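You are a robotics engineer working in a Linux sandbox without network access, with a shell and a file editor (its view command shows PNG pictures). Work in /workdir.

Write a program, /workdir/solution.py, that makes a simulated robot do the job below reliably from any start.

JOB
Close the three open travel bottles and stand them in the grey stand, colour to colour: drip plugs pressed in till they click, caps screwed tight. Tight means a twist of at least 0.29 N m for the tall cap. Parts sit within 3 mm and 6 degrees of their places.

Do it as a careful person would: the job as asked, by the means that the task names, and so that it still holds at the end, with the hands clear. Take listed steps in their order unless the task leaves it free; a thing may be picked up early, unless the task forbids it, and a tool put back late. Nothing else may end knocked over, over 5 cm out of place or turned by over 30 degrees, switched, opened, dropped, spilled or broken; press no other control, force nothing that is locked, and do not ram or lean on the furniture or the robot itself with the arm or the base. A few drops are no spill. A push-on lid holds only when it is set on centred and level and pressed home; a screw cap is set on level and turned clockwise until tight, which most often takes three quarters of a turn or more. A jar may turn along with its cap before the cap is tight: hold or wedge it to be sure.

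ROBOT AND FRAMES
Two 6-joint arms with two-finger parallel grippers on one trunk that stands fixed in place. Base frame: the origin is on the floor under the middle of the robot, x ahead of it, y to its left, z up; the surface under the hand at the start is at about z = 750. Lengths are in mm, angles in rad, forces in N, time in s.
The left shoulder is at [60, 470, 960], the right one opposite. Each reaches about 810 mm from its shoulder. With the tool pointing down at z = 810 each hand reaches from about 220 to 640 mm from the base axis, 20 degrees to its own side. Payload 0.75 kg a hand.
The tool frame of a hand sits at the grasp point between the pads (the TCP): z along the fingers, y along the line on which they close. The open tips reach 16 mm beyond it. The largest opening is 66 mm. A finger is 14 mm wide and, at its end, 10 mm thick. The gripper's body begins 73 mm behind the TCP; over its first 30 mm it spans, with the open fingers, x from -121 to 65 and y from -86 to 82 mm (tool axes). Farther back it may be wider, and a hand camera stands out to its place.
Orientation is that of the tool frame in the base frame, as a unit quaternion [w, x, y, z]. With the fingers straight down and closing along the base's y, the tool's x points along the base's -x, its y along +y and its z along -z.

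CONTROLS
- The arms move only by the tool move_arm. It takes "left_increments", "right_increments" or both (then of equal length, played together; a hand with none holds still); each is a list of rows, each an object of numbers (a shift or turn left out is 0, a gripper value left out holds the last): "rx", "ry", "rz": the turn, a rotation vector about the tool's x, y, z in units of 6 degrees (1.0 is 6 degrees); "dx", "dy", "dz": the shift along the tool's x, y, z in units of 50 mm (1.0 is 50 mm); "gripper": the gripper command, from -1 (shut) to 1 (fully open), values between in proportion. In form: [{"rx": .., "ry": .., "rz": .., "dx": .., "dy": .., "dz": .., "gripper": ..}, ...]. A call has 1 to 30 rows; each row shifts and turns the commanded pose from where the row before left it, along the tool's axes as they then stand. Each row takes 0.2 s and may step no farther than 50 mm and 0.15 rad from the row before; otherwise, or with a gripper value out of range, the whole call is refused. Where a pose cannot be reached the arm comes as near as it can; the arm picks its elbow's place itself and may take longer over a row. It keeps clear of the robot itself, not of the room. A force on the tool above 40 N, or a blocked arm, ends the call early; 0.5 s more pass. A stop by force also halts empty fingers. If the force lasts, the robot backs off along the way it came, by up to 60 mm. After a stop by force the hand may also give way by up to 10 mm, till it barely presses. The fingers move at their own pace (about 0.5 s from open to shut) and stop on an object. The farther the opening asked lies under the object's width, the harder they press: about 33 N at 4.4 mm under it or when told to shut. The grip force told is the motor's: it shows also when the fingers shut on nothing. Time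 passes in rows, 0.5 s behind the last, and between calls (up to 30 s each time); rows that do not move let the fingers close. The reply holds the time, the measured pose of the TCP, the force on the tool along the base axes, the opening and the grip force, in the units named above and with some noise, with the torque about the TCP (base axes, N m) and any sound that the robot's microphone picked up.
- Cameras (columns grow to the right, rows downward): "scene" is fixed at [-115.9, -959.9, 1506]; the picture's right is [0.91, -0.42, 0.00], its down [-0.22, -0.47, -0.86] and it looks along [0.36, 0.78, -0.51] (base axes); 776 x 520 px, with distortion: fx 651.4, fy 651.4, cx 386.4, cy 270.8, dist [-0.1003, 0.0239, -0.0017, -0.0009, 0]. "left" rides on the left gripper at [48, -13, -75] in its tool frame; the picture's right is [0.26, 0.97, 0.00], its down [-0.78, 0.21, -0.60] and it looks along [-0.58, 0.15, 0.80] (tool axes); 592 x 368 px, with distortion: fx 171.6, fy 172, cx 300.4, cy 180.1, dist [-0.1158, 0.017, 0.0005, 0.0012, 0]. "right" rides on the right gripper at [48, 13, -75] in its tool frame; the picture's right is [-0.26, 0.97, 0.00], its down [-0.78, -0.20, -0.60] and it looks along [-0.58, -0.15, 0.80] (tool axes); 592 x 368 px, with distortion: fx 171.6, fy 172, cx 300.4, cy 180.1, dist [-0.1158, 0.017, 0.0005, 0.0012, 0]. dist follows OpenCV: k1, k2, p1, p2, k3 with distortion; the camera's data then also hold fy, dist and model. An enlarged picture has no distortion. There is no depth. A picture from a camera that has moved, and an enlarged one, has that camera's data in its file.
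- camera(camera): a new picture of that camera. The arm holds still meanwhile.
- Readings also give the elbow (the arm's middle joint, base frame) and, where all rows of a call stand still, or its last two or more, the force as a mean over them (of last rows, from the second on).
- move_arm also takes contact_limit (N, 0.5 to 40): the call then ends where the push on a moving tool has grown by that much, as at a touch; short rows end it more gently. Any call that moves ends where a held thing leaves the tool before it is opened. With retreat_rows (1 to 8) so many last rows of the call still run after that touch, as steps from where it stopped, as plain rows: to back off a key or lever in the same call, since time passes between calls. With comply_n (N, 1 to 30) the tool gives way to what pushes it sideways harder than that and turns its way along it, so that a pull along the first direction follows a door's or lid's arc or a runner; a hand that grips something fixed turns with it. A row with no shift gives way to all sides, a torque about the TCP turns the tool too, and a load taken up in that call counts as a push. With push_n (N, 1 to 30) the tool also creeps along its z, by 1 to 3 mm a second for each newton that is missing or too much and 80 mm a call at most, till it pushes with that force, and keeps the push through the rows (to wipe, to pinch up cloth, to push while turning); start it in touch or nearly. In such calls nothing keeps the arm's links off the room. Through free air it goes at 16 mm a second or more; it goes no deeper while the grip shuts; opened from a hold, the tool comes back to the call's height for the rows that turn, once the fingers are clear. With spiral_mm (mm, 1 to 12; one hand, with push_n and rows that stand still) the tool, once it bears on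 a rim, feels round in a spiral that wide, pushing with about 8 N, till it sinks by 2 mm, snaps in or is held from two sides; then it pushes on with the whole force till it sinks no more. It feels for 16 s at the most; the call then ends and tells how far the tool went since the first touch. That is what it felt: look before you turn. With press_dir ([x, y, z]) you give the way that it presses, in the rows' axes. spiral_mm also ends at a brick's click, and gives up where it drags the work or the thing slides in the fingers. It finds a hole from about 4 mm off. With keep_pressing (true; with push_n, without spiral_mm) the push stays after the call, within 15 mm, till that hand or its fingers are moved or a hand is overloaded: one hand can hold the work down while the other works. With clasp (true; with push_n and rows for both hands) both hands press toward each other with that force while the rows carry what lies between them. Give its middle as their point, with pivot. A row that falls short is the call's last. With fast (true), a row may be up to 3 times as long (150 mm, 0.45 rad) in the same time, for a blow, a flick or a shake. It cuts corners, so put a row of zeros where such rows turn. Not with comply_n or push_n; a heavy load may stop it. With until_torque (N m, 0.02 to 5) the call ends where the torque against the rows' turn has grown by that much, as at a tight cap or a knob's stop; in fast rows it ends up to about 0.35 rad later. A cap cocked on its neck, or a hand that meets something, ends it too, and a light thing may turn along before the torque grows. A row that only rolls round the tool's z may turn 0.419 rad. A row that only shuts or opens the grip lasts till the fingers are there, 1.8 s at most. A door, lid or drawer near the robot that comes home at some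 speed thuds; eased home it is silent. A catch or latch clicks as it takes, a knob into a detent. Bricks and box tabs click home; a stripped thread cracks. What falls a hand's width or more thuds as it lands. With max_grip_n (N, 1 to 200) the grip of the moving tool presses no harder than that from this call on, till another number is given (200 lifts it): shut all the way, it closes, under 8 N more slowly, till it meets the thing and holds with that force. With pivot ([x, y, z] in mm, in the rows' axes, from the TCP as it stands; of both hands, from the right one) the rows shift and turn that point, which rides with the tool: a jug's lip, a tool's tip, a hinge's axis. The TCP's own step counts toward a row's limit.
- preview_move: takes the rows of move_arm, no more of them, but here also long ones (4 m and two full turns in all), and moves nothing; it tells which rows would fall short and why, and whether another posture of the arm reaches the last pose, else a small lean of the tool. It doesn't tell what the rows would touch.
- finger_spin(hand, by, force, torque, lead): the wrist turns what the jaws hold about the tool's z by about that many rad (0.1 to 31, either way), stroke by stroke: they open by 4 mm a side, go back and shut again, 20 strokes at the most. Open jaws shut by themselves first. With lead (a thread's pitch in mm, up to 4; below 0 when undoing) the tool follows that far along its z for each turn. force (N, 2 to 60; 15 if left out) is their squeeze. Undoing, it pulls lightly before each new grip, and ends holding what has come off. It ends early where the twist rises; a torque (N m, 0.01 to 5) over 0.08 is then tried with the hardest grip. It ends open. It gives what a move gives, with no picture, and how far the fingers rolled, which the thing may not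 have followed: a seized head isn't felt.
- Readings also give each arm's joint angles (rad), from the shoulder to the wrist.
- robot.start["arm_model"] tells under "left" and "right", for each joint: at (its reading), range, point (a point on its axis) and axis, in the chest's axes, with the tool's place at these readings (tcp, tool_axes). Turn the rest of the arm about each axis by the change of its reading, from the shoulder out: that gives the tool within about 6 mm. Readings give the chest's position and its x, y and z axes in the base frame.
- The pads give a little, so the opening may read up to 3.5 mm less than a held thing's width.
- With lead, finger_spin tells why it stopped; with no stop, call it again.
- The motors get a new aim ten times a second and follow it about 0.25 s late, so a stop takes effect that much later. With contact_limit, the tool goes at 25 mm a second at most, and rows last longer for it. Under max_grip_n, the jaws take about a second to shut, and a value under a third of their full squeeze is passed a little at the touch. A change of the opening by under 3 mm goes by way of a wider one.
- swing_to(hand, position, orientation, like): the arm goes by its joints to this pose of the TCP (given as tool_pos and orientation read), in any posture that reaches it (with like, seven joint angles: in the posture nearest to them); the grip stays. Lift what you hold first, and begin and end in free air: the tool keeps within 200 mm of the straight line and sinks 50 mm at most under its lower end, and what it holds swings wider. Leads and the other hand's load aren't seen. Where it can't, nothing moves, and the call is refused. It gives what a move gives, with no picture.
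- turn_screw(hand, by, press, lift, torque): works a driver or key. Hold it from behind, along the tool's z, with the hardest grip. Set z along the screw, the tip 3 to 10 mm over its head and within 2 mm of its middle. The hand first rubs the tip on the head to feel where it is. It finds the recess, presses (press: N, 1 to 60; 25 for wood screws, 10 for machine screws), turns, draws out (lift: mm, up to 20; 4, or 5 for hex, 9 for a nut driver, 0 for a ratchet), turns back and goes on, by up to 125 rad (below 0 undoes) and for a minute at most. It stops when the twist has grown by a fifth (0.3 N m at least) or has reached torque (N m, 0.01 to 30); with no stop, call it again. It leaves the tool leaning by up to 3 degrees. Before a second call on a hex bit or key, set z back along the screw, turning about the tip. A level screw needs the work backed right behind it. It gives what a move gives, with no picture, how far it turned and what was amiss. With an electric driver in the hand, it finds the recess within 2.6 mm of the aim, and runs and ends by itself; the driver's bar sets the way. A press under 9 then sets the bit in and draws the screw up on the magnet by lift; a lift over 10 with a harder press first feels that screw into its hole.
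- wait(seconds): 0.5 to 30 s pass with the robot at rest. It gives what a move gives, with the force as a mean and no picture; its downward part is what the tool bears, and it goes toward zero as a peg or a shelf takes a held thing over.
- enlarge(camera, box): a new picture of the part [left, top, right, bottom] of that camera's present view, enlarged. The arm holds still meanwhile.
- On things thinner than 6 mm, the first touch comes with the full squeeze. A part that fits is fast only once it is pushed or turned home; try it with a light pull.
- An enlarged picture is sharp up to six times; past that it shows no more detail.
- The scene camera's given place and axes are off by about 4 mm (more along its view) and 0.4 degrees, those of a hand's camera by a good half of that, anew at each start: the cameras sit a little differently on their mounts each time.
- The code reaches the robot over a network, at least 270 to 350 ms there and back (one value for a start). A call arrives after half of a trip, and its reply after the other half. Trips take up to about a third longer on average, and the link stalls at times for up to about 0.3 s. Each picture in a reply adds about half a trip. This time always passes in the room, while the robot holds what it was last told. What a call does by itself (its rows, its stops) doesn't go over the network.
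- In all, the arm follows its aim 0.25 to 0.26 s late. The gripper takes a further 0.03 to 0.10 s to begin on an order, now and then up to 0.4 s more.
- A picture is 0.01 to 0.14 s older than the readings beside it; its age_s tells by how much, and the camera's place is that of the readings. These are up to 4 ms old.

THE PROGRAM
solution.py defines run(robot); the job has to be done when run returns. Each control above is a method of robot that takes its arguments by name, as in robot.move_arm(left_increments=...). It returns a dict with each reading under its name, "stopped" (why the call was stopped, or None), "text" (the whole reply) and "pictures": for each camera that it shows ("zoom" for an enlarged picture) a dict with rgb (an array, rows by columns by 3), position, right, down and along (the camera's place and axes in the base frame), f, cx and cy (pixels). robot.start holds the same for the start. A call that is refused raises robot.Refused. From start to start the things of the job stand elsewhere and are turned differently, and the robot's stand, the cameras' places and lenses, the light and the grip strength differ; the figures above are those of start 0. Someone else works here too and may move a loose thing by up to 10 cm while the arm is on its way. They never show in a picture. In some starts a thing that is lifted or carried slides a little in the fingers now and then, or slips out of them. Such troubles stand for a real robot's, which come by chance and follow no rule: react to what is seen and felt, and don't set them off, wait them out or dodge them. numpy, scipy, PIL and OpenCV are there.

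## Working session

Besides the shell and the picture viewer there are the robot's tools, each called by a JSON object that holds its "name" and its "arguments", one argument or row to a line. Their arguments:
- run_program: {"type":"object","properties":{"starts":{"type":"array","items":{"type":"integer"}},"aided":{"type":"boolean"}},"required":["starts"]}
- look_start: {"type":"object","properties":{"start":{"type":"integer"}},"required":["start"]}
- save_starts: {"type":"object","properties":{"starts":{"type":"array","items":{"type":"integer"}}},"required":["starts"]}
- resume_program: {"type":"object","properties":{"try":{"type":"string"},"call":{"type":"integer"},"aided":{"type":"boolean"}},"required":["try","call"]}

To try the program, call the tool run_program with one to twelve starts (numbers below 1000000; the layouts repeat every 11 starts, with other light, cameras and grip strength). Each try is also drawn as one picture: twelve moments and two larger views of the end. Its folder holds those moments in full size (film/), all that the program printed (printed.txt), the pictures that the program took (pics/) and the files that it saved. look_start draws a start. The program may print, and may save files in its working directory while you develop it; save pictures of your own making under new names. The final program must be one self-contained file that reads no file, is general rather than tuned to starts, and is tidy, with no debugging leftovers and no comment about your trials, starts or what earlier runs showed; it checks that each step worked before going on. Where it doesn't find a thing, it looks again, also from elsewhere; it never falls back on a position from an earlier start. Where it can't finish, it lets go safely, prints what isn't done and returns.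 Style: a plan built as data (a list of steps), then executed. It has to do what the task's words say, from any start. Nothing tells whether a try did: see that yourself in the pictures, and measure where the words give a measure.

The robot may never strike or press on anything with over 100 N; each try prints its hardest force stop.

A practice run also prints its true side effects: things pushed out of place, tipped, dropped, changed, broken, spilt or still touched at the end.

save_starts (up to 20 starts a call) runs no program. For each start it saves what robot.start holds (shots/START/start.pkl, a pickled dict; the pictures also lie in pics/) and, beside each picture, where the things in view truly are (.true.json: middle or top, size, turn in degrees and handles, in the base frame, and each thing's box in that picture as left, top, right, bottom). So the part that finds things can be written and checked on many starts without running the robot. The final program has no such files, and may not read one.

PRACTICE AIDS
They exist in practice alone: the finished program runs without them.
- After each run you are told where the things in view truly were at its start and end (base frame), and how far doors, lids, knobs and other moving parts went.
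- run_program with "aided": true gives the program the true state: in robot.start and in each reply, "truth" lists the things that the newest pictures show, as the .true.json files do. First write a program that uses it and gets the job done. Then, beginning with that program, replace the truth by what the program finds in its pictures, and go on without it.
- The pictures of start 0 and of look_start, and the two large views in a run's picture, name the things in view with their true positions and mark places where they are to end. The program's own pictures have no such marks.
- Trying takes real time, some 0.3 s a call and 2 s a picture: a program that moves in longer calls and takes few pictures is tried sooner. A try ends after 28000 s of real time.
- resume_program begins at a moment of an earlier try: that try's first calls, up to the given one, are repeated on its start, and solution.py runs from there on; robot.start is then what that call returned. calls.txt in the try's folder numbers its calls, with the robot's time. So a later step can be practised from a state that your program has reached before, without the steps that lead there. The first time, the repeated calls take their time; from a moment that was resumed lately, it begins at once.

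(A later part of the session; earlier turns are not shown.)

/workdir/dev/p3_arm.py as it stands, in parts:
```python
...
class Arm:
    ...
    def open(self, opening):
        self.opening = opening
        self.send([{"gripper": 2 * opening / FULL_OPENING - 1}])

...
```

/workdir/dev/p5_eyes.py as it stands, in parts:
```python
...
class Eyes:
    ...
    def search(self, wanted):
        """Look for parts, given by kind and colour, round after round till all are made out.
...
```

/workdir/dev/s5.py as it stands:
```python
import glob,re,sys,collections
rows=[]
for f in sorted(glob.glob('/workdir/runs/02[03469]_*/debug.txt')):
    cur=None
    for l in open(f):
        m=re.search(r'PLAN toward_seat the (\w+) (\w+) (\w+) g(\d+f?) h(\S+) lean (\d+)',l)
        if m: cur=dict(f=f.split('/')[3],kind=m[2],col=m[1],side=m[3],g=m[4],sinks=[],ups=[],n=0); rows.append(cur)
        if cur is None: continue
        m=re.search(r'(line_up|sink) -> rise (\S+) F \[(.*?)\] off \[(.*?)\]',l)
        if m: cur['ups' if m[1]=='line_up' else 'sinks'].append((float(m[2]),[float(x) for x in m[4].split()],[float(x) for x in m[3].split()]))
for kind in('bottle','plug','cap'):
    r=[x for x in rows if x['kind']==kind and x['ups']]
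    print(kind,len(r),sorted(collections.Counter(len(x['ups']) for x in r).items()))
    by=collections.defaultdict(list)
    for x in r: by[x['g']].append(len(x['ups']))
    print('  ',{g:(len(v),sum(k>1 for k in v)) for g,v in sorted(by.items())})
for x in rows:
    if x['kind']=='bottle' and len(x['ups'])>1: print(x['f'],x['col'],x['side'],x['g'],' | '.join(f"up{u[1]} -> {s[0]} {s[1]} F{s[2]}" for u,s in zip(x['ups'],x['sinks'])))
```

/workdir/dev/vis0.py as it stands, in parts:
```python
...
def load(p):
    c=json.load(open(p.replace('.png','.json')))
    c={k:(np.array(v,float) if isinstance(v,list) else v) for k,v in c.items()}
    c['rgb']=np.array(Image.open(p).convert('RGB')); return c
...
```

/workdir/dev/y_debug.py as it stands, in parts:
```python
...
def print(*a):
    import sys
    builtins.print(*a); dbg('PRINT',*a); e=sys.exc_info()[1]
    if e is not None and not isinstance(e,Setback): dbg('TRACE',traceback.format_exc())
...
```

```bash
cd /workdir/runs; grep -H "BIGINCH\|STOPPED\|REFUSED" 034_*/debug.txt | cut -c1-200; grep -A16 "STEP press the pink" 034_start207/debug.txt | cut -c1-170; python3 - <<'EOF'
import pickle,numpy as np
L=pickle.load(open('034_start207/log.pkl','rb'))
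for e in L:
    if e['tag']=='follow' and e['n']<=5 and abs(e['joints'][3])>1.4: print(e['call'],e['joints'].round(3),e['err'][:3].round(1))
EOF
echo; sed -n '/STEP stand the blue/,/STEP press the blue/p' 034_start205/debug.txt | cut -c1-170 | head -120
```

```text
034_start205/debug.txt:[783 1306]    BIGINCH [ -1.   -1.6 -12.7] [-0.6  0.3 -0.1] dj [0.0, 0.006, 0.03, -0.003, -0.024, 0.001] at [0.874, 0.857, 0.746, 0.0, 1.309, -0.173]
034_start207/debug.txt:[400 651]    BIGINCH [-0.9  2.3 -1.3] [-0.4  0.  -0.1] dj [0.011, 0.0, -0.0, -3.135, -1.698, 3.145] at [0.363, 0.574, 2.242, 1.501, 0.833, -2.681]
034_start83/debug.txt:[325 552]    BIGINCH [ -2.7  -1.  -11.8] [ 0.2  0.2 -0.1] dj [0.005, 0.018, 0.011, -0.0, -0.025, 0.003] at [0.749, 0.599, 1.464, 0.009, 1.119, -0.047]
034_start86/debug.txt:[374 608]    BIGINCH [-0.7  2.5 -1.8] [-0.8 -0.4 -0.5] dj [0.016, -0.004, 0.005, -3.121, -1.717, 3.137] at [0.358, 0.581, 2.232, 1.48, 0.85, -2.662]
[390 625] STEP press the pink drip plug in till it clicks
[393 625] PLAN toward_seat the pink plug right g66f h0.0 lean 51 hd 94 c 1.0+0.0 to [ 396.6 -216.9  753.3] g66 sweep 0 []
[394 639]   go  close_in
[395 645]       go r n24 z 793.0 e [ 0.  -2.1 -2. ] [-0.7  0.   0.2] F [ 0.7 -0.1  1.6]
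[397 646]   fit r 0.96 d [ 0.5  1.3 -0.3] the pink plug at [ 351.3 -206.3  758.7] tilt 117.3 az -87 | err [ 0.5 -0.4 -0.3] tilt 117 yaw 9
[398 649]       go r n4 z 774.3 e [ 0.3 -0.1 -0.1] [-0.6 -0.2  0.1] F [-2.4 -0.6  3.5]
[399 649]   fit r 0.99 d [ 0.2 -0.2 -0.1] the pink plug at [ 351.5 -206.4  758.6] tilt 117.0 az -87 | err [ 0.7 -0.5 -0.4] tilt 117 yaw 9
[400 651]       go r n2 z 770.6 e [ 0.7 -0.2 -0.9] [-0.2 -0.2 -0.1] F [-2.1  0.3  3. ]
[400 651]    BIGINCH [-0.9  2.3 -1.3] [-0.4  0.  -0.1] dj [0.011, 0.0, -0.0, -3.135, -1.698, 3.145] at [0.363, 0.574, 2.242, 1.501, 0.833, -2.681]
[401 652]       go r n2 z 768.4 e [ 0.8 -0.5 -0.9] [-0.2  0.1 -0.1] F [-3.6 -2.6  2.2]
[402 654]     shut r 20.6 33.2
[403 656]   go  put_down
[404 660]       go r n17 z 801.7 e [-1.3 -0.1 -0.1] [ 0.2  0.6 -0.3] F [-4.3 -5.9  2. ]
[405 660]   load 0.85/1 dfoot [-2.5 -0.1 -0.6] dtilt 0.5 w 20.6 the pink plug at [ 395.  -218.4  795.8] tilt 23.4 az -120 | err [ 0.2 -0.5 -1.2] tilt 24 yaw -44
[406 663]       go r n3 z 782.4 e [-1.7  0.9 -1.4] [-0.1  0.4 -0. ] F [-0.3  0.2  0.7]
[407 664]       go r n3 z 773.8 e [ 1.3  1.  -1. ] [ 0.2 -0.3 -0. ] F [-2.5 -1.5  1.3]
[408 666]       go r n3 z 767.9 e [-0.7 -0.7 -0.4] [-0.2  0.1 -0.1] F [-2.3 -3.   3.5]
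398 [ 0.362  0.553  2.249  1.482  0.822 -2.663] [ 0.3 -0.1 -0.1]
400 [ 0.363  0.574  2.242  1.501  0.833 -2.681] [ 0.7 -0.2 -0.9]
401 [ 0.373  0.576  2.238  1.504  0.819 -2.672] [ 0.8 -0.5 -0.9]
403 [ 0.376  0.46   2.263  1.415  0.812 -2.539] [-2.5 -1.2 -2. ]

[542 900] STEP stand the blue bottle in its hole
[545 900] SEARCH [('cap', 'blue')]
[548 909]      swing l ok 44 d 0.70 [440.7   2.3 940.7] 
[552 920]      swing r ok 364 d 0.01 [ 351.3 -254.  1090.4] 
[559 921]   rec [ 584.3 -226.   765. ] 0.87 n=3 the blue cap at [ 585.8 -225.7  770.4] tilt 1.6 az 149 | err [ 1.5 -2.7 -1.6] tilt 0 yaw 177
[559 921]    found the blue cap at [ 585.8 -225.7  770.4] tilt 1.6 az 149 | err [ 1.5 -2.7 -1.6] tilt 0 yaw 177
[559 921] PLAN toward_seat the blue bottle right g45 h0.0 lean 45 hd -90 c 0.5+0.4 to [443.1  -3.1 762. ] g45 sweep 0 []
[560 933]   go  close_in
[561 937]       go r n16 z 852.7 e [-2.2  1.1 -0.1] [0.5 0.2 0.1] F [-4.6 -3.1  0.7]
[563 939]   fit r 0.94 d [ 0.6 -0.4  0.4] the blue bottle at [ 458.5 -366.1  796.4] tilt 0.3 az -84 | err [ 0.1 -1.   0.4] tilt 0 yaw 142
[564 942]       go r n8 z 808.3 e [-1.3  1.  -0.7] [ 0.3  0.4 -0.1] F [1.7 0.9 1. ]
[565 942]   fit r 0.93 d [-0.  -0.4 -0.4] the blue bottle at [ 458.5 -366.5  796. ] tilt 0.4 az -84 | err [ 0.1 -1.4  0. ] tilt 0 yaw 142
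[566 944]       go r n2 z 802.3 e [-2.3 -0.4 -0.4] [ 0.1  0.3 -0.3] F [0.8 1.6 0.8]
[567 945]       go r n2 z 796.5 e [-0.7  0.4 -1. ] [ 0.1  0.2 -0.3] F [-0.3  0.8  1.2]
[568 947]     shut r 33.8 33.6
[570 949]   load 0.93/1 dfoot [ 1.  -0.3 -0.9] dtilt 1.0 w 33.5 the blue bottle at [ 457.2 -365.7  843.2] tilt 1.4 az -80 | err [-0.2 -1.6  0.2] tilt 1 yaw 141
[574 959]   load 0.98/1 dfoot [ 2.1 -0.3 -1.5] dtilt 2.9 w 33.5 the blue bottle at [443.   -2.9 856.5] tilt 4.8 az -19 | err [-1.1 -1.8 -0.5] tilt 0 yaw -144
[575 959]   seat [443.3  -6.8 762. ] stand [443.5 -66.8] 90.2
[575 959]   go  line_up
[576 962]       go r n2 z 849.9 e [-0.3 -0.6 -3.7] [0.  0.3 0.2] F [2.4 2.6 0.3]
[577 964]       go r n3 z 846.7 e [1.5 1.7 4.1] [ 0.6 -0.3  0.4] F [ 0.3 -0.3  1.4]
[578 965]       go r n2 z 837.8 e [-1.1 -0.  -0.8] [ 0.1  0.3 -0.1] F [-3.1 -5.4  0.9]
[579 967]       go r n2 z 835.9 e [-0.2  0.7  0.8] [ 0.3  0.  -0. ] F [-2.3 -4.4  0.7]
[580 968]       go r n2 z 829.2 e [-0.1 -0.3 -2.4] [-0.2  0.2 -0.1] F [-3.  -6.7  1.1]
[580 968]    line_up -> rise 20.6 F [-3.  -6.7  1.1] off [-0.2 -0.4]
[580 968]   go  sink
[581 969]       go r n2 z 827.0 e [ 0.1 -0.2 -0.1] [-0.3  0.1 -0. ] F [-3.7 -8.   1.2]
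[582 971]       go r n2 z 826.8 e [0.6 0.7 4.2] [ 0.  -0.3  0.1] F [-3.9 -8.4  3.9]
[582 971]    sink -> rise 18.2 F [-3.9 -8.4  3.9] off [0.9 0.7]
[586 976]   load 1.00/1 dfoot [ 0.6  0.  -0.5] dtilt 0.8 w 33.5 the blue bottle at [444.1  -2.9 860.4] tilt 5.2 az -24 | err [-1.2  2.  -0.6] tilt 0 yaw -144
[587 976]   seat [443.5  -7.1 762. ] stand [443.7 -67.1] 90.2
[587 976]   go  line_up
[588 979]       go r n3 z 851.6 e [-0.1  0.1 -2.1] [-0.2  0.2  0.4] F [0.2 2.8 0.9]
[589 980]       go r n3 z 840.2 e [-0.8 -2.2 -2.5] [-1.   0.3  0.1] F [-2.6 -4.8  0.8]
[590 982]       go r n2 z 839.0 e [-0.3 -0.   0.3] [-0.2  0.1  0.2] F [-0.8 -1.1  0.7]
[591 983]       go r n2 z 835.4 e [-0.4 -0.2  0.1] [-0.   0.2 -0. ] F [0.1 0.3 1.7]
[592 984]       go r n2 z 831.3 e [-0.1 -0.1 -0.5] [0. 0. 0.] F [-0.1 -0.2  1.2]
[592 984]    line_up -> rise 22.5 F [-0.1 -0.2  1.2] off [-0.2 -0. ]
[592 984]   go  sink
[593 986]       go r n2 z 827.0 e [-0.  -0.4 -0.3] [-0.  -0.  -0.1] F [-0.2  0.5  1.6]
[594 987]       go r n2 z 826.8 e [ 0.3 -0.1  4.1] [-0.  -0.4 -0. ] F [-1.8 -2.2  4.6]
[594 987]    sink -> rise 18.1 F [-1.8 -2.2  4.6] off [ 0.6 -0.1]
[598 992]   load 0.98/1 dfoot [-0.7 -0.   0.5] dtilt 0.8 w 33.0 the blue bottle at [443.5  -1.7 861.1] tilt 4.7 az -25 | err [-1.   2.4 -0.9] tilt 1 yaw -148
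[599 992]   seat [443.4  -6.6 762. ] stand [443.6 -66.6] 90.2
[599 992]   go  line_up
[600 995]       go r n2 z 854.7 e [0.3 0.6 1.1] [ 0.  -0.2  0.1] F [1.7 0.5 0.7]
[601 997]       go r n3 z 841.2 e [ 1.4 -1.7 -1.3] [ 0.  -0.  -0.1] F [ 0.1 -0.5  1. ]
[602 998]       go r n2 z 836.2 e [-0.1 -1.7 -2.4] [-0.2 -0.1 -0.4] F [-0.1 -0.7  1.1]
[603 1000]       go r n2 z 831.7 e [-1.1 -1.4 -3.4] [-0.1  0.3 -0.5] F [-0.6 -0.6  1.3]
[604 1002]       go r n2 z 831.8 e [-0.4  0.1  0.1] [ 0.1  0.1 -0.1] F [-0.5 -1.1  1. ]
[604 1002]    line_up -> rise 23.2 F [-0.5 -1.1  1. ] off [-0.5  0.1]
[604 1002]   go  sink
[605 1003]       go r n2 z 826.5 e [-0.7 -1.  -0.7] [-0.2  0.2 -0.2] F [-3.6 -6.5  1.7]
[606 1004]       go r n2 z 824.9 e [-1.4  0.5  2.3] [-0.1 -0.  -0. ] F [-4.2 -6.1  3.5]
[607 1006]       go r n2 z 824.5 e [-1.5  1.1  6.5] [-0.3 -0.2  0.2] F [-6.6 -5.9  5.9]
[607 1006]    sink -> rise 16.0 F [-6.6 -5.9  5.9] off [-1.3  0.8]
[611 1011]   load 1.00/1 dfoot [ 0.1  0.  -0. ] dtilt 0.2 w 32.9 the blue bottle at [441.7  -3.9 857.2] tilt 5.0 az -19 | err [-1.7  1.7 -0.8] tilt 1 yaw -148
[612 1011]   seat [443.5  -6.6 762. ] stand [443.6 -66.6] 90.2
[612 1011]   go  line_up
[613 1014]       go r n2 z 855.2 e [0.  0.9 1.6] [ 0.6 -0.1  0.1] F [0.7 0.3 0.8]
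[614 1015]       go r n3 z 844.4 e [-0.5  1.5  1.7] [ 0.2 -0.1  0.3] F [-2.2 -5.   0.7]
[615 1016]       go r n2 z 837.6 e [-0.2  0.2 -1. ] [-0.   0.  -0.1] F [-2.9 -7.2  0.6]
[616 1018]       go r n2 z 836.7 e [0.9 0.5 1.5] [ 0.1 -0.2 -0. ] F [-2.5 -5.7  0.8]
[617 1019]       go r n2 z 832.7 e [0.6 0.5 1.1] [ 0.2 -0.3  0. ] F [-2.6 -5.1  1.3]
[618 1021]       go r n3 z 850.8 e [-0.3 -1.1 -2.8] [-0.2  0.4 -0.2] F [ 1.3  2.  -3.1]
[619 1023]       go r n3 z 840.3 e [-0.1 -1.3 -2.4] [-0.6  0.1 -0.2] F [-3.1 -5.5  0.8]
[620 1024]       go r n2 z 840.6 e [0.6 0.7 1.9] [-0.1 -0.2  0.1] F [ 1.2  2.4 -0.1]
[621 1025]       go r n2 z 837.6 e [0.6 0.6 2.4] [ 0.1 -0.3  0.1] F [0.8 1.4 0.4]
[622 1027]       go r n2 z 831.6 e [ 0.4  0.2 -0. ] [ 0.  -0.2  0. ] F [0.7 1.1 0.9]
[622 1027]    line_up -> rise 23.0 F [0.7 1.1 0.9] off [0.5 0.2]
[622 1027]   go  sink
[623 1028]       go r n2 z 827.1 e [ 0.4  0.1 -0. ] [-0.1 -0.2  0.1] F [-0.9 -0.7  2.6]
[624 1029]       go r n2 z 826.9 e [0.1 0.  4.2] [-0.  -0.6 -0. ] F [-0.9  0.8  5.4]
[624 1029]    sink -> rise 18.3 F [-0.9  0.8  5.4] off [0.6 0. ]
[628 1036]      swing r ok 204 d 0.01 [440.6  -2.3 858.7] the blue bottle
[629 1036]   load 1.00/1 dfoot [-0.2  0.1  0.1] dtilt 0.3 w 33.1 the blue bottle at [442.   -3.6 857.7] tilt 4.7 az -19 | err [-1.4  2.  -0.3] tilt 1 yaw -147
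[630 1036]   seat [443.8  -6.6 762. ] stand [443.9 -66.6] 90.2
[630 1036]   go  line_up
[631 1039]       go r n2 z 852.9 e [-1.   0.7 -0.6] [-0.   0.2 -0.1] F [-0.6  0.   0.2]
[632 1040]       go r n3 z 843.0 e [-1.  -0.6  0.5] [ 0.1 -0.2 -0.3] F [0.3 2.1 1.9]
[633 1042]       go r n2 z 838.1 e [ 0.4  0.1 -0.5] [ 0.3 -0.2 -0.1] F [0.9 2.1 0.8]
[634 1043]       go r n2 z 833.3 e [-0.1 -0.9 -1.7] [ 0.1 -0.1 -0. ] F [-0.4 -0.6  1.5]
[635 1044]       go r n2 z 831.0 e [-0.3 -1.1 -0.6] [ 0.  -0.1 -0.2] F [0.1 1.7 1.7]
[636 1046]       go r n3 z 853.5 e [ 0.4 -1.1 -0.1] [ 0.3  0.  -0. ] F [-0.5 -0.8 -3. ]
[637 1048]       go r n3 z 842.5 e [ 0.3 -0.4 -0.1] [ 0.3 -0.2 -0. ] F [-0.8 -3.2  1.7]
[638 1050]       go r n2 z 837.3 e [-0.4  0.2 -1.3] [-0.   0.2 -0.2] F [-4.2 -8.6  1.3]
[639 1051]       go r n2 z 835.0 e [-0.4 -0.2 -0. ] [-0.1  0.1 -0.1] F [-2.2 -4.8  1.2]
[640 1053]       go r n2 z 830.4 e [-0.6 -0.7 -1.2] [-0.3  0.3 -0.1] F [-3.7 -8.5  1.7]
[641 1054]       go r n3 z 850.4 e [-0.4 -1.  -3.2] [-0.5  0.3 -0. ] F [ 1.1  3.4 -3. ]
[642 1056]       go r n3 z 843.1 e [ 0.  -1.4  0.5] [-0.2 -0.  -0.2] F [0.  1.5 1.8]
[643 1057]       go r n2 z 838.1 e [-0.2 -0.9 -0.5] [-0.2 -0.1 -0.2] F [ 0.2 -0.9  1.3]
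[644 1059]       go r n2 z 834.4 e [-0.  -0.5 -0.7] [-0.1 -0.1  0.2] F [1.  2.  0.9]
[645 1060]       go r n2 z 832.1 e [-0.1 -0.7  0.6] [-0.1 -0.1  0.1] F [0.2 1.3 0.5]
[645 1060]    line_up -> rise 23.6 F [0.2 1.3 0.5] off [-0.1 -0.7]
[645 1060]   go  sink
[646 1061]       go r n2 z 825.9 e [-0.7 -1.2 -1.2] [-0.3 -0.  -0.1] F [-0.3 -0.3  2.3]
[647 1063]       go r n2 z 819.1 e [-2.1 -0.7 -3.4] [-0.6  0.3  0. ] F [-0.6 -1.3  1.1]
[648 1064]       go r n2 z 815.6 e [-1.4 -0.9 -2.4] [ 0.1  0.4 -0.2] F [-0.4  1.3  2.2]
[649 1065]       go r n2 z 811.2 e [-1.1 -0.9 -2.3] [-0.1  0.5 -0.2] F [-0.1 -0.2  1.5]
[650 1067]       go r n2 z 809.1 e [-1.7 -0.6  0.1] [-0.3  0.4 -0.1] F [-1.3 -0.8  4.4]
[651 1068]       go r n2 z 808.8 e [-1.6 -0.2  4.2] [-0.2 -0.1  0.2] F [ -8.4 -11.4   7.2]
[651 1068]    sink -> rise 0.2 F [ -8.4 -11.4   7.2] off [-1.6 -0.4]
[651 1068]   go  let_go
[654 1074]       go r n9 z 861.1 e [0.1 0.4 2.6] [ 0.2 -0.4  0.2] F [ 2.6  8.1 -1.7]
[655 1074]   fit r 0.94 d [ 2.7 -0.7  0.7] the blue bottle at [443.6  -6.1 808.9] tilt 0.7 az 153 | err [-2.2  2.5  0.9] tilt 0 yaw -147
[655 1074] STEP press the blue drip plug in till it clicks
```

```bash
cd /workdir/dev; cat p2c_shapes.py; cat > s6.py <<'EOF'
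import glob,re,collections,numpy as np
by=collections.defaultdict(list)
for f in sorted(glob.glob('/workdir/runs/0[23][0-9]_*/debug.txt')):
    g=None
    for l in open(f):
        m=re.search(r'PLAN \w+ the (\w+) (\w+) (\w+) g(\d+f?) h(\S+)',l)
        if m: g=(m[4],m[5])
        m=re.search(r'load (\S+)/\d+ dfoot.*bottle at .*? tilt (\S+) az (\S+) \| err .*? tilt (\S+)',l)
        if m: by[g].append((float(m[2]),float(m[4]),float(m[1])))
for g,v in sorted(by.items(),key=lambda kv:(int(kv[0][0].rstrip('f')),kv[0])):
    v=np.array(v); d=v[:,0]-v[:,1]
    print(g,len(v),'est',np.percentile(v[:,0],[50,90,100]).round(1),'true',np.percentile(v[:,1],[50,90,100]).round(1),'diff',np.percentile(d,[0,10,50,90,100]).round(1))
EOF
python3 s6.py; python3 s5.py | head -8
```

```text
# ---------------------------------------------------------------- shapes of the parts and the hands

# Each part is a stack of convex pieces, given by heights over its foot and radii.
PROFILES = {
    "bottle": (((0, 17.5), (68, 17.5), (78, 11.3)), ((78, 11.3), (92, 11.3))),
    "plug": (((0, 8.4), (1.1, 9.15), (8, 9.15)), ((8, 11.15), (9.5, 11.15)), ((9.5, 6.5), (18.5, 6.5), (23, 2.6))),
    "cap": (((0, 14.45), (31.3, 14.45), (32.8, 13.15)),),
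}
RIMS = {"bottle": (), "plug": ((1, 9.5, 11.15), (2, 23, 2.6)), "cap": ((0, 32.8, 13.15),)}
LYING_TILT = {"bottle": 90 * DEG, "plug": 117 * DEG, "cap": 90 * DEG}
SEAT_DEPTH = {"bottle": 20.0, "plug": 8.0, "cap": 12.5}
BAND = (39.3, 59.3, 17.55)
MOUTH = (91.2, 11.1)
HOLE_FLOOR_Z = 762.0
SEAT_HEIGHT = {"bottle": 0.0, "plug": 84.0, "cap": 81.0}
THREAD_DEPTH = 3.8


@lru_cache(None)
def solids_of(kind, count=36):
    return [np.concatenate([circle(count) * radius + UP * height for height, radius in piece])
            for piece in PROFILES[kind]]


@dataclass(eq=False)
class Part:
    kind: str
    colour: str
    pose: np.ndarray
    capped: bool = False

    def __str__(self):
        return f"the {self.colour} {self.kind}"

    @property
    def key(self):
        return self.kind, self.colour

    @property
    def length(self):
        return PROFILES[self.kind][-1][-1][0]

    @property
    def foot(self):
        return self.pose[:3, 3]

    @property
    def axis(self):
        return self.pose[:3, 2]

    @property
    def middle(self):
        return self.foot + self.axis * self.length / 2

    @property
    def tilt(self):
        return angle_between(self.axis, UP)

    @property
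    def rise(self):
        """How far the foot is above the height that it has in its place."""
        return self.foot[2] - HOLE_FLOOR_Z - SEAT_HEIGHT[self.kind]

    @property
    def riders(self):
        """The cap that a closed bottle takes along."""
        cap = Part("cap", self.colour, self.pose @ upright(UP * (SEAT_HEIGHT["cap"] - THREAD_DEPTH)))
        return [cap] * self.capped

    def points(self):
        own = carry(self.pose, np.concatenate(solids_of(self.kind, 12)))
        return np.concatenate([own, *(rider.points() for rider in self.riders)]) if self.capped else own

    def moved(self, change):
        return replace(self, pose=change @ self.pose)

    def shifted(self, shift):
        return replace(self, pose=shifted(self.pose, shift))

    def set_on(self, floor):
        return self.shifted(UP * (floor - self.points()[:, 2].min()))

    def swung(self, turn):
        return self.moved(frame(turn, self.middle - turn @ self.middle))

    def stood_up(self):
        return replace(self, pose=upright(self.middle - UP * self.length / 2))

    def righted(self):
        """The part once it has rocked back onto its foot, unless it leans too far for that."""
        foot = np.r_[self.foot[:2], self.points()[:, 2].min()]
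        return replace(self, pose=upright(foot)) if self.tilt < 35 * DEG else self

    def turned_over(self):
        return replace(self, pose=self.pose @ frame(rot_y(np.pi), UP * self.length))

    def distance(self, points):
        offset = points - self.foot
        height = offset @ self.axis
        radius = np.sqrt(np.maximum((offset ** 2).sum(1) - height ** 2, 0))
        return np.min([beyond(radius - max(r for _, r in piece),
                              np.maximum(piece[0][0] - height, height - piece[-1][0]))
                       for piece in PROFILES[self.kind]]
                      + [rider.distance(points) for rider in self.riders], 0)


def upright(foot):
    return frame(np.eye(3), foot)


def beyond(*excesses):
    """Distance from a box or a cylinder, from how far a point lies beyond each of its bounds."""
    excesses = np.array(excesses)
    return np.sqrt((np.maximum(excesses, 0) ** 2).sum(0)) + np.minimum(excesses.max(0), 0)


def block(xs, ys, zs):
    return np.array(list(itertools.product(xs, ys, zs)), float)


def skin_of(corners, spacing):
    """Points all over the surface of a convex solid."""
    hull = ConvexHull(corners)
    points = [corners]
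    for a, b, c in corners[hull.simplices]:
        count = int(max(norm(b - a), norm(c - a), norm(c - b)) / spacing * 2) + 1
        points.append([a + (b - a) * i / count + (c - a) * j / count
                       for i in range(count + 1) for j in range(count + 1 - i)])
    points = np.concatenate(points)
    first = np.unique(np.round(points / spacing), axis=0, return_index=True)[1]
    return np.r_[corners, points[first]]


@lru_cache(None)
class Hand:
    """The shape of a gripper at one opening, in the tool's frame."""

    FINGER = ((TIP_Z, 5.2, 2.5), (-20, 17.5, 18), (-50, 26, 28), (-73, 26, 36))
    CAMERA_BOX = ((-102, -88), (-121, -103), (-114, -118), (-72, -140), (-30, -140), (-30, -100))

    def __init__(self, side, opening):
        eye_y = -13 if side == "left" else 13
        fingers = [np.array([[TIP_X + x * breadth, way * (opening / 2 + y), z]
                             for z, breadth, thickness in self.FINGER
                             for x in (-1, 1) for y in (0, thickness)]) for way in (-1, 1)]
        body = [block((-32, 32), (-84, 82), (-73, -110)),
                np.r_[circle(8) * 14 + [52, eye_y, -76], circle(8) * 14 + [52, eye_y, -90],
                      [[52, eye_y, -68]], block([30], (eye_y - 8, eye_y + 8), (-80, -105))],
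                np.array([[x, y, z] for x, z in self.CAMERA_BOX for y in (-26, 26)], float),
                np.r_[circle(8) * 35 - UP * 110, circle(8) * 35 - UP * 225]]
        self.faces = [np.unique(ConvexHull(piece).equations.round(4), axis=0) for piece in fingers + body]
        self.skin = np.concatenate([skin_of(piece, 8.0) for piece in fingers]
                                   + [skin_of(piece, 14.0) for piece in body])

    def distance(self, pose, points):
        local = carry(inverse(pose), points)
        return np.min([(local @ face[:, :3].T + face[:, 3]).max(1) for face in self.faces], 0)


# ---------------------------------------------------------------- the room

class Room:
    """What is known to stand on the table. A box is its span along and across the stand, and its top."""

    BOARD = ((-220, 200), (-160, 90), BOARD_Z)
    STAND = (*((-half, half) for half in STAND_HALF), STAND_Z)
    STAND_CRADLE = ((-104, 104), (-40, 40), 767.0)
    # The things on either side of the work place are left alone.
    SIDE_ZONES = (((-1000, -415), (-400, 150), 785.0), ((-1000, -440), (-400, 150), 875.0),
                  ((400, 1000), (-400, 150), 790.0))
    BOXES = (BOARD, STAND, STAND_CRADLE, *SIDE_ZONES)
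    RING_HOLDERS = ((-136, 5), (-183, -34), (-183, 46))
    LEAFLET_GAP, LEAFLET_SLOPE = 228.0, 0.35
    PLATFORM, ARM_BASE = (123.0, 845.0), (108.0, 935.0)

    def __init__(self, stand, chains):
        self.stand, self.chains = stand, chains
        self.parts, self.borrowed = {}, {}
        self.plugged, self.doubted = set(), set()
        self.surveyed = False
        self.leaflet_gap = self.LEAFLET_GAP

    def note(self, part):
        self.parts[part.key] = part
        self.leaflet_gap = max(self.leaflet_gap, 35 - self.stand.local(part.middle)[1])

    def forget(self, part):
        self.parts.pop(part.key, None)

    @contextmanager
    def without(self, part):
        self.forget(part)
        try:
            yield
        finally:
            self.note(part)

    def is_over_stand(self, point):
        along, sideways, _ = self.stand.local(point)
        return abs(along) < STAND_HALF[0] and abs(sideways) < STAND_HALF[1]

    def level_at(self, point):
        along, sideways, _ = self.stand.local(point)
        (a0, a1), (s0, s1), top = self.BOARD
        if self.is_over_stand(point):
            return STAND_Z
        return top if a0 < along < a1 and s0 < sideways < s1 else TABLE_Z

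    def is_flat(self, point, radius):
        return len({self.level_at(point + way * radius) for way in circle(8)}) == 1

    def is_loose(self, part):
        """Whether a part rests on the table or the stand, rather than in a hole or on a bottle."""
        return not self.is_over_stand(part.middle) or (part.kind != "bottle" and part.middle[2] < STAND_Z + 25)

    def at_rest(self, part):
        """A part that is seen on level ground, set exactly on it in a way that it can rest."""
        floor = self.level_at(part.middle)
        if not self.is_loose(part) or not self.is_flat(part.middle, 18) or part.points()[:, 2].min() > floor + 3:
            return part
        propped = min(norm(self.stand.local(part.middle)[:2] - holder) for holder in self.RING_HOLDERS) < 32
        off = min((tilt - part.tilt for tilt in (0, LYING_TILT[part.kind], np.pi)), key=abs)
        if abs(off) < (8 if propped else 22) * DEG:
            part = part.swung(rot(unit(np.cross(UP, part.axis)) * off))
        return part.set_on(floor)

    def hole(self, colour):
        """The hole for a bottle, which may be a borrowed one while the bottle is being closed."""
        return self.stand.hole(self.borrowed.get(colour, colour))

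    def seat(self, kind, colour):
        """A part as it sits when it has been put in its place."""
        foot = np.r_[self.hole(colour)[:2], HOLE_FLOOR_Z]
        bottle = self.parts.get(("bottle", colour))
        if kind != "bottle" and bottle is not None and not self.is_loose(bottle):
            foot[:2] = bottle.middle[:2]
        return Part(kind, colour, upright(foot + UP * SEAT_HEIGHT[kind]))

    def is_in_line(self, part):
        """Whether a part stands upright over its hole."""
        return norm((part.foot - self.hole(part.colour))[:2]) < 6.5 and part.tilt < 6 * DEG

    def is_in_neck(self, plug):
        offset = norm((plug.foot - self.seat(*plug.key).foot)[:2])
        return offset < 9 and plug.tilt < 25 * DEG and -7 < plug.rise < 12

    def is_seated(self, part):
        return self.is_in_line(part) and -7 < part.rise < (2.5 if part.kind == "plug" else 4.5)

    def is_closed(self, part):
        """Whether the bottle that a part belongs to has something in or on its neck."""
        return part.colour in self.plugged or not self.is_loose(part) and any(
            other.colour == part.colour and other.kind != "bottle" and not self.is_loose(other)
            for other in self.parts.values())

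    def robot_clearance(self, points):
        """The least distance of the points from the robot's platform and the feet of its arms."""
        left, right = (chain.shoulder for chain in self.chains)
        ahead, aside, _ = ((points - (left + right) / 2) @ rot_z(bearing(left - right) - np.pi / 2)).T
        (front, deck), (radius, top) = self.PLATFORM, self.ARM_BASE
        if ahead.min() > front + 25:
            return 25.0
        from_foot = np.hypot(ahead, abs(aside) - norm(left - right) / 2)
        return min(beyond(ahead - front, points[:, 2] - deck).min(),
                   beyond(from_foot - radius, points[:, 2] - top).min())

    def fixed_clearance(self, points):
        """The least distance of the points from the furniture, counted up to 25 mm."""
        along, sideways, _ = self.stand.local(points).T
        z = points[:, 2]
        floor = TABLE_Z if self.surveyed else 860.0
        leaflet = self.leaflet_gap + self.LEAFLET_SLOPE * (z - TABLE_Z) + sideways
        least = min(25.0, z.min() - floor, leaflet.min(), self.robot_clearance(points))
        for (a0, a1), (s0, s1), top in self.BOXES:
            low = z < top + 25
            if low.any():
                a, s = along[low], sideways[low]
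                least = min(least, beyond(np.maximum(a0 - a, a - a1), np.maximum(s0 - s, s - s1), z[low] - top).min())
        low = z < 780
        for a, s in self.RING_HOLDERS if low.any() else ():
            least = min(least, beyond(np.hypot(along[low] - a, sideways[low] - s) - 13, z[low] - 766).min())
        return least

    def gaps(self, points):
        """The distances of the points from the parts near them."""
        gaps = {}
        for part in self.parts.values():
            near = points[(abs(points - part.middle) < part.length / 2 + 30).all(1)]
            if len(near):
                gaps[part] = part.distance(near).min()
        return gaps

    def clearance(self, points):
        return min([self.fixed_clearance(points), *self.gaps(points).values()])
bottle 93 [(1, 80), (2, 10), (3, 3)]
   {'0': (33, 5), '15': (19, 4), '30': (26, 2), '45': (12, 1), '55': (3, 1)}
plug 81 [(1, 81)]
   {'0': (24, 0), '15': (36, 0), '15f': (1, 0), '30': (11, 0), '42': (3, 0), '52': (6, 0)}
cap 81 [(1, 72), (2, 7), (3, 2)]
   {'0': (14, 0), '15': (29, 4), '15f': (2, 0), '30': (18, 0), '45': (1, 1), '45f': (3, 1), '60f': (8, 1), '75f': (6, 2)}
023_start71 green left 0 up[0.4, -0.1] -> 16.1 [1.6, -0.1] F[0.3, -0.3, 11.4] | up[0.1, -0.0] -> 0.3 [0.4, -0.4] F[-1.0, 1.5, 6.6]
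023_start77 green left 15 up[-0.1, -0.6] -> 19.3 [1.4, -2.5] F[3.2, -5.8, 1.4] | up[0.0, -0.5] -> 1.0 [0.2, -0.3] F[-2.6, 3.3, 6.4]Traceback (most recent call last):
  File "/workdir/dev/s6.py", line 10, in <module>
    for g,v in sorted(by.items(),key=lambda kv:(int(kv[0][0].rstrip('f')),kv[0])):
               ~~~~~~^^^^^^^^^^^^^^^^^^^^^^^^^^^^^^^^^^^^^^^^^^^^^^^^^^^^^^^^^^^^
  File "/workdir/dev/s6.py", line 10, in <lambda>
    for g,v in sorted(by.items(),key=lambda kv:(int(kv[0][0].rstrip('f')),kv[0])):
                                                    ~~~~~^^^
TypeError: 'NoneType' object is not subscriptable
```

```bash
cd /workdir/dev; cat p2b_outline.py; sed -n 1,135p p2a_vision.py
```

```text
# ---------------------------------------------------------------- outlines of solids

def hull_of(view, points, pose=None):
    """The corners of a convex solid's outline: their places, their pixels, the sides' normals."""
    pixels = view.project(points, pose)
    order = cv2.convexHull(np.float32(pixels), returnPoints=False)[:, 0]
    points, pixels = points[order], pixels[order]
    sides = np.roll(pixels, -1, 0) - pixels
    return points, pixels, unit(sides[:, ::-1] * [1, -1])


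def depth_in(hull, pixels):
    """How far inside a convex outline pixels lie; below zero they are outside."""
    _, corners, normals = hull
    return ((corners * normals).sum(1) - pixels @ normals.T).min(-1)


def outline(view, solids, count=90, pose=None):
    """Points along the joint outline of convex solids, with their pixels and outward normals."""
    hulls = [hull_of(view, solid, pose) for solid in solids]
    lengths = [np.r_[0, np.cumsum(np.linalg.norm(np.roll(h[1], -1, 0) - h[1], axis=1))] for h in hulls]
    step = max(max(run[-1] for run in lengths) / count, 0.7)
    found = []
    for hull, run in zip(hulls, lengths):
        corners, _, normals = hull
        at = np.arange(step / 2, run[-1], step)
        side = np.searchsorted(run, at) - 1
        share = ((at - run[side]) / (run[side + 1] - run[side]))[:, None]
        points = corners[side] * (1 - share) + np.roll(corners, -1, 0)[side] * share
        pixels = view.project(points, pose)
        free = view.shows(pixels, 2)
        for other in hulls:
            if other is not hull:
                free &= depth_in(other, pixels) < -0.3
        found.append(np.c_[points, pixels, normals[side]][free])
    return np.split(np.concatenate(found), [3, 5], 1)


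# ---------------------------------------------------------------- the fingers in the picture

TIP_X, TIP_Z = 2.9, 16.5
PADS = np.array([TIP_X, 0, TIP_Z - 4])
FINGER_END = ((0.0, 5.1, 0.15, 1.75), (-40.0, 13.3, 2.0, 19.0))
FINGER_ROOT = (FINGER_END[1], (-80.0, 24.0, 2.0, 34.0))


def finger_solids(width, sections=FINGER_END):
    """Both fingers in the tool's frame; a section is depth, half breadth, inner and outer face."""
    return [np.array([[TIP_X + x * half, way * (width / 2 + y), TIP_Z + depth]
                      for depth, half, *faces in sections for x in (-1, 1) for y in faces])
            for way in (-1, 1)]


def fit_fingers(view, width):
    """How far the camera sits from its assumed place on the hand, or None if that is unclear."""
    mount = inverse(view.tool) @ view.pose
    scale = view.scale(carry(view.tool, [0, 0, TIP_Z]))
    shift = np.zeros(3)
    for slack in (9.0, 6.0, 4.0, 2.5, 1.5, 1.0, 1.0):
        span = max(2.0, slack * scale)
        points, pixels, normals = outline(view, finger_solids(width), 240, shifted(mount, shift))
        steps, light = profiles(view, "light", pixels, normals, span)
        offset, rise = peaks(steps[3:-3], (light[:, 6:] - light[:, :-6]) / (light[:, 6:] + light[:, :-6] + 30))
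        edges = pixels + normals * offset[:, None]
        near_tip = points[:, 2] > TIP_Z - 22
        weight = np.where(points[:, 2] > TIP_Z - 4, 1.0, 0.4) * (rise > 0.1) * near_tip

        def misfit(shift):
            return ((view.project(points, shifted(mount, shift)) - edges) * normals).sum(1) * weight

        shift, _ = robust_fit(misfit, shift, np.full(3, 4.0), max(0.3, span / 6))
    good = (abs(misfit(shift)) < 0.8) & (weight > 0)
    return shift if good.sum() > 0.55 * near_tip.sum() else None


# ---------------------------------------------------------------- pictures

TINT_WEIGHTS = {"blue": (-1.0, 0.0, 1.0), "pink": (1.0, -2.0, 1.0), "green": (-1.0, 2.0, -1.0)}
TINT_LEVEL = {"blue": 0.09, "pink": 0.09, "green": 0.15}


class View:
    """A picture with its lens, the camera pose that came with it and the corrected pose."""

    def __init__(self, picture):
        self.rgb = cv2.GaussianBlur(np.asarray(picture["rgb"], np.float32), (0, 0), 0.7)
        self.size = np.array(self.rgb.shape[1::-1], float)
        self.focal = np.array([picture["f"], picture.get("fy", picture["f"])], float)
        self.middle = np.array([picture["cx"], picture["cy"]], float)
        self.dist = np.array(picture.get("dist", np.zeros(5)), float)
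        axes = np.array([picture["right"], picture["down"], picture["along"]], float).T
        self.told = frame(Rotation.from_matrix(axes).as_matrix(), picture["position"])
        self.pose = self.told
        self.tool = None
        self.layers = {channel: self.rgb[..., channel] for channel in range(3)}

    @property
    def eye(self):
        return self.pose[:3, 3]

    def project(self, points, pose=None):
        """Pixels of points; those far outside the lens's field come out far outside the picture."""
        pose = self.pose if pose is None else pose
        local = (np.asarray(points) - pose[:3, 3]) @ pose[:3, :3]
        depth = np.maximum(local[..., 2], 1.0)
        x, y = local[..., 0] / depth, local[..., 1] / depth
        if self.dist.any():
            k1, k2, p1, p2, k3 = self.dist
            r2 = np.minimum(x * x + y * y, 7.0)
            gain = 1 + r2 * (k1 + r2 * (k2 + r2 * k3))
            xy = np.clip(x * y, -4, 4)
            x, y = (x * gain + 2 * p1 * xy + p2 * (r2 + 2 * np.minimum(x * x, r2)),
                    y * gain + 2 * p2 * xy + p1 * (r2 + 2 * np.minimum(y * y, r2)))
        return np.stack([x, y], -1) * self.focal + self.middle

    def shows(self, pixels, margin=0.0):
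        return ((pixels >= margin) & (pixels <= self.size - 1 - margin)).all(-1)

    def scale(self, point):
        """Pixels to the millimetre at a point."""
        sides = across(unit(point - self.eye))
        return float(np.mean([norm(self.project(point + s) - self.project(point)) for s in sides]))

    def layer(self, name):
        """A channel by its number, a colour's strength regardless of shade, or the "light"."""
        if name not in self.layers:
            total = self.rgb.sum(-1)
            self.layers[name] = (total / 3 if name == "light"
                                 else self.rgb @ np.float32(TINT_WEIGHTS[name]) / (total + 40))
        return self.layers[name]

    def mask(self, colour):
        return self.layer(colour) > TINT_LEVEL[colour]

    def sample(self, name, pixels, outside=np.nan):
        where = [pixels[..., 1], pixels[..., 0]]
        return map_coordinates(self.layer(name), where, order=1, cval=outside)

    def is_black(self, pixels):
        """Where the picture shows the robot's own black parts."""
        tint = np.max([self.sample(c, pixels, 0) / TINT_LEVEL[c] for c in COLOURS], 0)
        return (self.sample("light", pixels, 0) < 42) & (tint < 1)


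def profiles(view, name, pixels, normals, span):
    steps = np.arange(-span - 1.5, span + 1.6, 0.5)
    return steps, view.sample(name, pixels[:, None] + steps[:, None] * normals[:, None])


def peaks(steps, response):
    """The sub-pixel place and the height of each row's greatest value."""
    response = np.nan_to_num(response, nan=-1.0)
    rows = np.arange(len(response))
    best = np.clip(response.argmax(1), 1, response.shape[1] - 2)
    before, top, after = (response[rows, best + k] for k in (-1, 0, 1))
    fine = np.clip((before - after) / (2 * np.minimum(before - 2 * top + after, -1e-6)), -1, 1)
    return steps[best] + fine * 0.5, top


def colour_edges(view, colour, pixels, normals, span):
    """Where a colour ends along outward normals, and which of these edges are usable."""
    steps, values = profiles(view, colour, pixels, normals, span)
    offset, fall = peaks(steps[3:-3], values[:, :-6] - values[:, 6:])
    edges = pixels + normals * offset[:, None]
    inside = view.sample(colour, edges - 2 * normals, 0) > 0.8 * TINT_LEVEL[colour]
    return edges, (fall > 0.45 * TINT_LEVEL[colour]) & inside


def sharp_edges(view, pixels, normals, span):
    """Where the picture changes most along the normals, and whether that stands out."""
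    steps = np.arange(-span - 1.5, span + 1.6, 0.5)
    places = pixels[:, None] + steps[:, None] * normals[:, None]
    values = np.stack([view.sample(channel, places) for channel in range(3)], -1)
    change = np.linalg.norm(values[:, 4:] - values[:, :-4], axis=-1)
    offset, step = peaks(steps[2:-2], change / np.sqrt(values[:, 2:-2].mean(-1) + 20))
    return pixels + normals * offset[:, None], (step > 0.7) & (abs(offset) < span)


def robust_fit(residuals, guess, sigma, width, rounds=4):
    """Gauss-Newton with Cauchy weights of that width and a prior about zero; also the curvature."""
    x = np.array(guess, float)
    steps = np.diag(np.minimum(sigma, 1.0) * 1e-3)
    for _ in range(rounds):
        error = residuals(x)
        slope = np.array([(residuals(x + s) - error) / s.sum() for s in steps]).T
        weight = 1 / (1 + (error / width) ** 2) / (3 * width) ** 2
        curvature = slope.T @ (slope * weight[:, None])
        x -= np.linalg.solve(curvature + np.diag(sigma ** -2.0),
                             slope.T @ (weight * error) + x / sigma ** 2)
    return x, curvature


def circle(count):
    angles = np.arange(count) * 2 * np.pi / count
    return np.c_[np.cos(angles), np.sin(angles), np.zeros(count)]


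def loop_normals(view, points, outward, pose=None):
    """Pixels of a closed loop of points, with the normals that point the outward way."""
    pixels = view.project(points, pose)
    tangent = np.roll(pixels, -1, 0) - np.roll(pixels, 1, 0)
    normals = unit(tangent[:, ::-1] * [1, -1])
    side = ((view.project(points + 0.1 * outward, pose) - pixels) * normals).sum(1)
    return pixels, normals * np.sign(side)[:, None]


# ---------------------------------------------------------------- the stand
```

```bash
cd /workdir/dev; sed -i 's/        if m: by\[g\]/        if m and g: by[g]/' s6.py; python3 s6.py; sed -n 1,175p p2d_parts.py
```

```text
('0', '0.0') 90 est [0.5 1.  1.3] true [0. 1. 1.] diff [-1.  -0.6  0.3  0.7  1. ]
('15', '0.0') 44 est [0.4 0.9 2.2] true [0. 1. 2.] diff [-0.8 -0.6  0.2  0.4  1. ]
('15', '0.35') 9 est [0.5 0.9 1.1] true [0. 1. 1.] diff [-0.7 -0.4  0.2  0.5  0.5]
('30', '0.0') 60 est [0.6 1.1 2.3] true [0. 1. 2.] diff [-1.  -0.7  0.3  0.9  1.2]
('45', '0.0') 37 est [1.4 4.7 5.2] true [0. 1. 2.] diff [-1.6 -0.3  1.2  3.7  5.2]
('45', '0.35') 2 est [1.  1.2 1.3] true [0.5 0.9 1. ] diff [0.3 0.3 0.5 0.7 0.7]
('55', '0.0') 13 est [1.2 1.7 2.3] true [1. 1. 1.] diff [-0.3 -0.1  0.6  1.1  1.3]


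# ---------------------------------------------------------------- parts in pictures

COLOUR_HEIGHT = {"bottle": 49.3, "plug": 9.0, "cap": 16.5}
STEEP_LOOK = 66 * DEG


def arc_normals(view, points, outward):
    pixels = view.project(points)
    normals = unit(np.gradient(pixels, axis=0)[:, ::-1] * [1, -1])
    side = ((view.project(points + 0.1 * outward) - pixels) * normals).sum(1)
    return np.c_[points, pixels, normals * np.sign(side)[:, None]]


def band_outline(view, bottle):
    """The near edges and the sides of the band: the glass bends whatever lies behind them."""
    low, high, radius = BAND
    eye = carry(inverse(bottle.pose), view.eye)
    half = np.arccos(radius / max(np.hypot(*eye[:2]), radius + 3))
    around = np.array([level(bearing(eye) + share * half) for share in np.linspace(-0.9, 0.9, 24)])
    edges = [(around * radius + UP * low, -UP), (around * radius + UP * high, UP)]
    for side in (level(bearing(eye) - half), level(bearing(eye) + half)):
        edges.append((side * radius + np.outer(np.linspace(low + 2, high - 2, 12), UP), side))
    rows = [arc_normals(view, carry(bottle.pose, points), bottle.pose[:3, :3] @ way) for points, way in edges]
    return np.split(np.concatenate(rows), [3, 5], 1)


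def part_outline(view, part):
    if part.kind == "bottle":
        return band_outline(view, part)
    return outline(view, [carry(part.pose, solid) for solid in solids_of(part.kind)])


def colour_middle(part):
    return part.foot + part.axis * COLOUR_HEIGHT[part.kind]


def opaque_solids(part):
    if part.kind == "bottle":
        return [carry(part.pose, np.concatenate([circle(16) * BAND[2] + UP * z for z in BAND[:2]]))]
    return [carry(part.pose, solid) for solid in solids_of(part.kind, 16)]


def uncovered(view, pixels, covers, margin=1.5):
    free = view.shows(pixels, 2)
    for hull in covers:
        free &= depth_in(hull, pixels) < -margin
    return free


def rim_outline(view, part):
    """The edges of the flat faces that look toward the camera, where the part does not hide them."""
    ring, rows = circle(48) @ part.pose[:3, :3].T, [np.zeros((0, 7))]
    hulls = [hull_of(view, carry(part.pose, solid)) for solid in solids_of(part.kind)]
    for piece, height, radius in RIMS[part.kind]:
        middle = part.foot + part.axis * height
        if unit(view.eye - middle) @ part.axis > 0.15:
            points = (middle + ring * radius)[::1 if radius > 5 else 3]
            pixels, normals = loop_normals(view, points, points - middle)
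            rows.append(np.c_[points, pixels, normals][uncovered(view, pixels, hulls[piece + 1:])])
    return np.split(np.concatenate(rows), [3, 5], 1)


def mouth_edges(view, bottle, covers, span):
    """The dark line of a bottle's mouth, if the picture looks into it."""
    ring = circle(48) @ bottle.pose[:3, :3].T
    points = bottle.foot + bottle.axis * MOUTH[0] + ring * MOUTH[1]
    if unit(view.eye - points.mean(0)) @ bottle.axis < 0.45 or view.scale(points[0]) < 2:
        return np.zeros((0, 7)), 0
    pixels, normals = loop_normals(view, points, ring)
    reach = int(np.clip(1.8 * view.scale(points[0]), 3, 14))
    steps, light = profiles(view, "light", pixels, normals, span + reach / 2)
    beside = np.minimum(light[:, :-2 * reach], light[:, 2 * reach:])
    offset, dip = peaks(steps[reach:-reach], 1 - light[:, reach:-reach] / (beside + 5))
    free = uncovered(view, pixels, covers)
    return np.c_[points, pixels + normals * offset[:, None], normals][free & (dip > 0.2)], 0.7 * free.sum()


def edges_of(view, part, covers, span, closed):
    """Model points of a part with the edges found for them, and how many points should have shown.

    Colour fades where a face is seen at a grazing angle, so close pictures go by any sharp edge too.
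    """
    points, pixels, normals = part_outline(view, part)
    edges, usable = colour_edges(view, part.colour, pixels, normals, span)
    free = uncovered(view, pixels, covers) & ~view.is_black(pixels - 2 * normals)
    if part.kind == "plug" and closed:
        free &= (points - part.foot) @ part.axis > SEAT_DEPTH["plug"] + 1
    scale, found = view.scale(part.middle), []
    if scale > 3:
        sharp, clear = sharp_edges(view, edges, normals, 1.5)
        edges[clear] = sharp[clear]
        if span < 2.5 * scale:
            edges[~usable], usable[~usable] = sharp_edges(view, pixels[~usable], normals[~usable], span)
        rim, places, outward = rim_outline(view, part)
        sharp, clear = sharp_edges(view, places, outward, span)
        plain = uncovered(view, places, covers)
        found.append((np.c_[rim, sharp, outward][plain & clear], 0.8 * plain.sum()))
    if part.kind == "bottle" and not closed:
        found.append(mouth_edges(view, part, covers, span))
    found += [edges_of(view, rider, covers, span, closed) for rider in part.riders]
    rows, counts = zip((np.c_[points, edges, normals][free & usable], free.sum()), *found)
    return np.concatenate(rows), sum(counts)


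@dataclass(eq=False)
class Sight:
    """A picture of a part, the outlines that cover it there and how far (mm) its aim may be off."""
    view: View
    covers: list
    drift: float = 0.0
    share: float = 0.0
    count: float = 0.0
    fitted_pose: np.ndarray = None

    def tint(self, kind, colour, points):
        """How fully parts at these points show their colour (0 to 1), and which are in plain view.

        A bottle has its colour on its wall only, so it may show none to a look from above.
        """
        sightlines = unit(self.view.eye - points)
        pixels = self.view.project(points + unit(sightlines * [1, 1, 0]) * BAND[2] * (kind == "bottle"))
        tint = np.clip(2 * self.view.sample(colour, pixels, 0) / TINT_LEVEL[colour] - 1, 0, 1)
        plain = uncovered(self.view, pixels, self.covers) & ~self.view.is_black(pixels)
        if kind == "bottle":
            plain &= (tint > 0) | (sightlines[..., 2] < np.sin(STEEP_LOOK))
        return tint, plain

    def shows(self, part):
        """Whether a part is where it is thought to be, or None if that place is hidden."""
        tint, plain = self.tint(part.kind, part.colour, colour_middle(part) + block(*[(-3, 0, 3)] * 3))
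        return bool(tint[plain].mean() > 0.4) if plain.mean() > 0.7 else None


class Find(NamedTuple):
    """A part, the pictures that show it and how well it suits them."""
    score: float
    part: Part
    sights: list


def slid_into_place(part, sights, reach):
    """The part, shifted level to where the pictures have its colour inside its outline only."""
    ticks = np.arange(-reach, reach + 1, 3.0)
    shifts = block(ticks, ticks, [0])
    score = -0.2 * np.linalg.norm(shifts, axis=1)
    for view in (sight.view for sight in sights):
        points, _, normals = part_outline(view, part)
        pixels, step = view.project(points + shifts[:, None]), normals * 2.5 * view.scale(part.middle)
        for way in (-1, 1):
            tint = view.sample(part.colour, pixels + way * step, 0) / TINT_LEVEL[part.colour]
            score -= way * np.clip(2 * tint - 1, 0, 1).sum(1)
    return part.shifted(shifts[score.argmax()])


def fit_part(part, sights, sigma, slacks=(5, 3.5, 2, 1.2, 0.8), basis=np.eye(3), closed=False):
    """Move a part till its edges lie on its pictures; each sight is told how well they then do."""
    centre = frame(basis, colour_middle(part))
    local = inverse(centre) @ part.pose
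    scales = [sight.view.scale(centre[:3, 3]) for sight in sights]
    sigma = np.r_[sigma, np.repeat([max(sight.drift, 1e-3) for sight in sights], 2)]
    x = np.zeros(len(sigma))

    def camera(k, x):
        pose = sights[k].view.pose
        return shifted(pose, pose[:3, :2] @ x[6 + 2 * k:8 + 2 * k])

    for slack in slacks:
        pose, data = centre @ nudge(x[:6]) @ local, []
        for k, (sight, scale) in enumerate(zip(sights, scales)):
            span = max(2.0, slack * scale)
            aimed = copy.copy(sight.view)
            aimed.pose = camera(k, x)
            rows, sight.count = edges_of(aimed, replace(part, pose=pose), sight.covers, span, closed)
```

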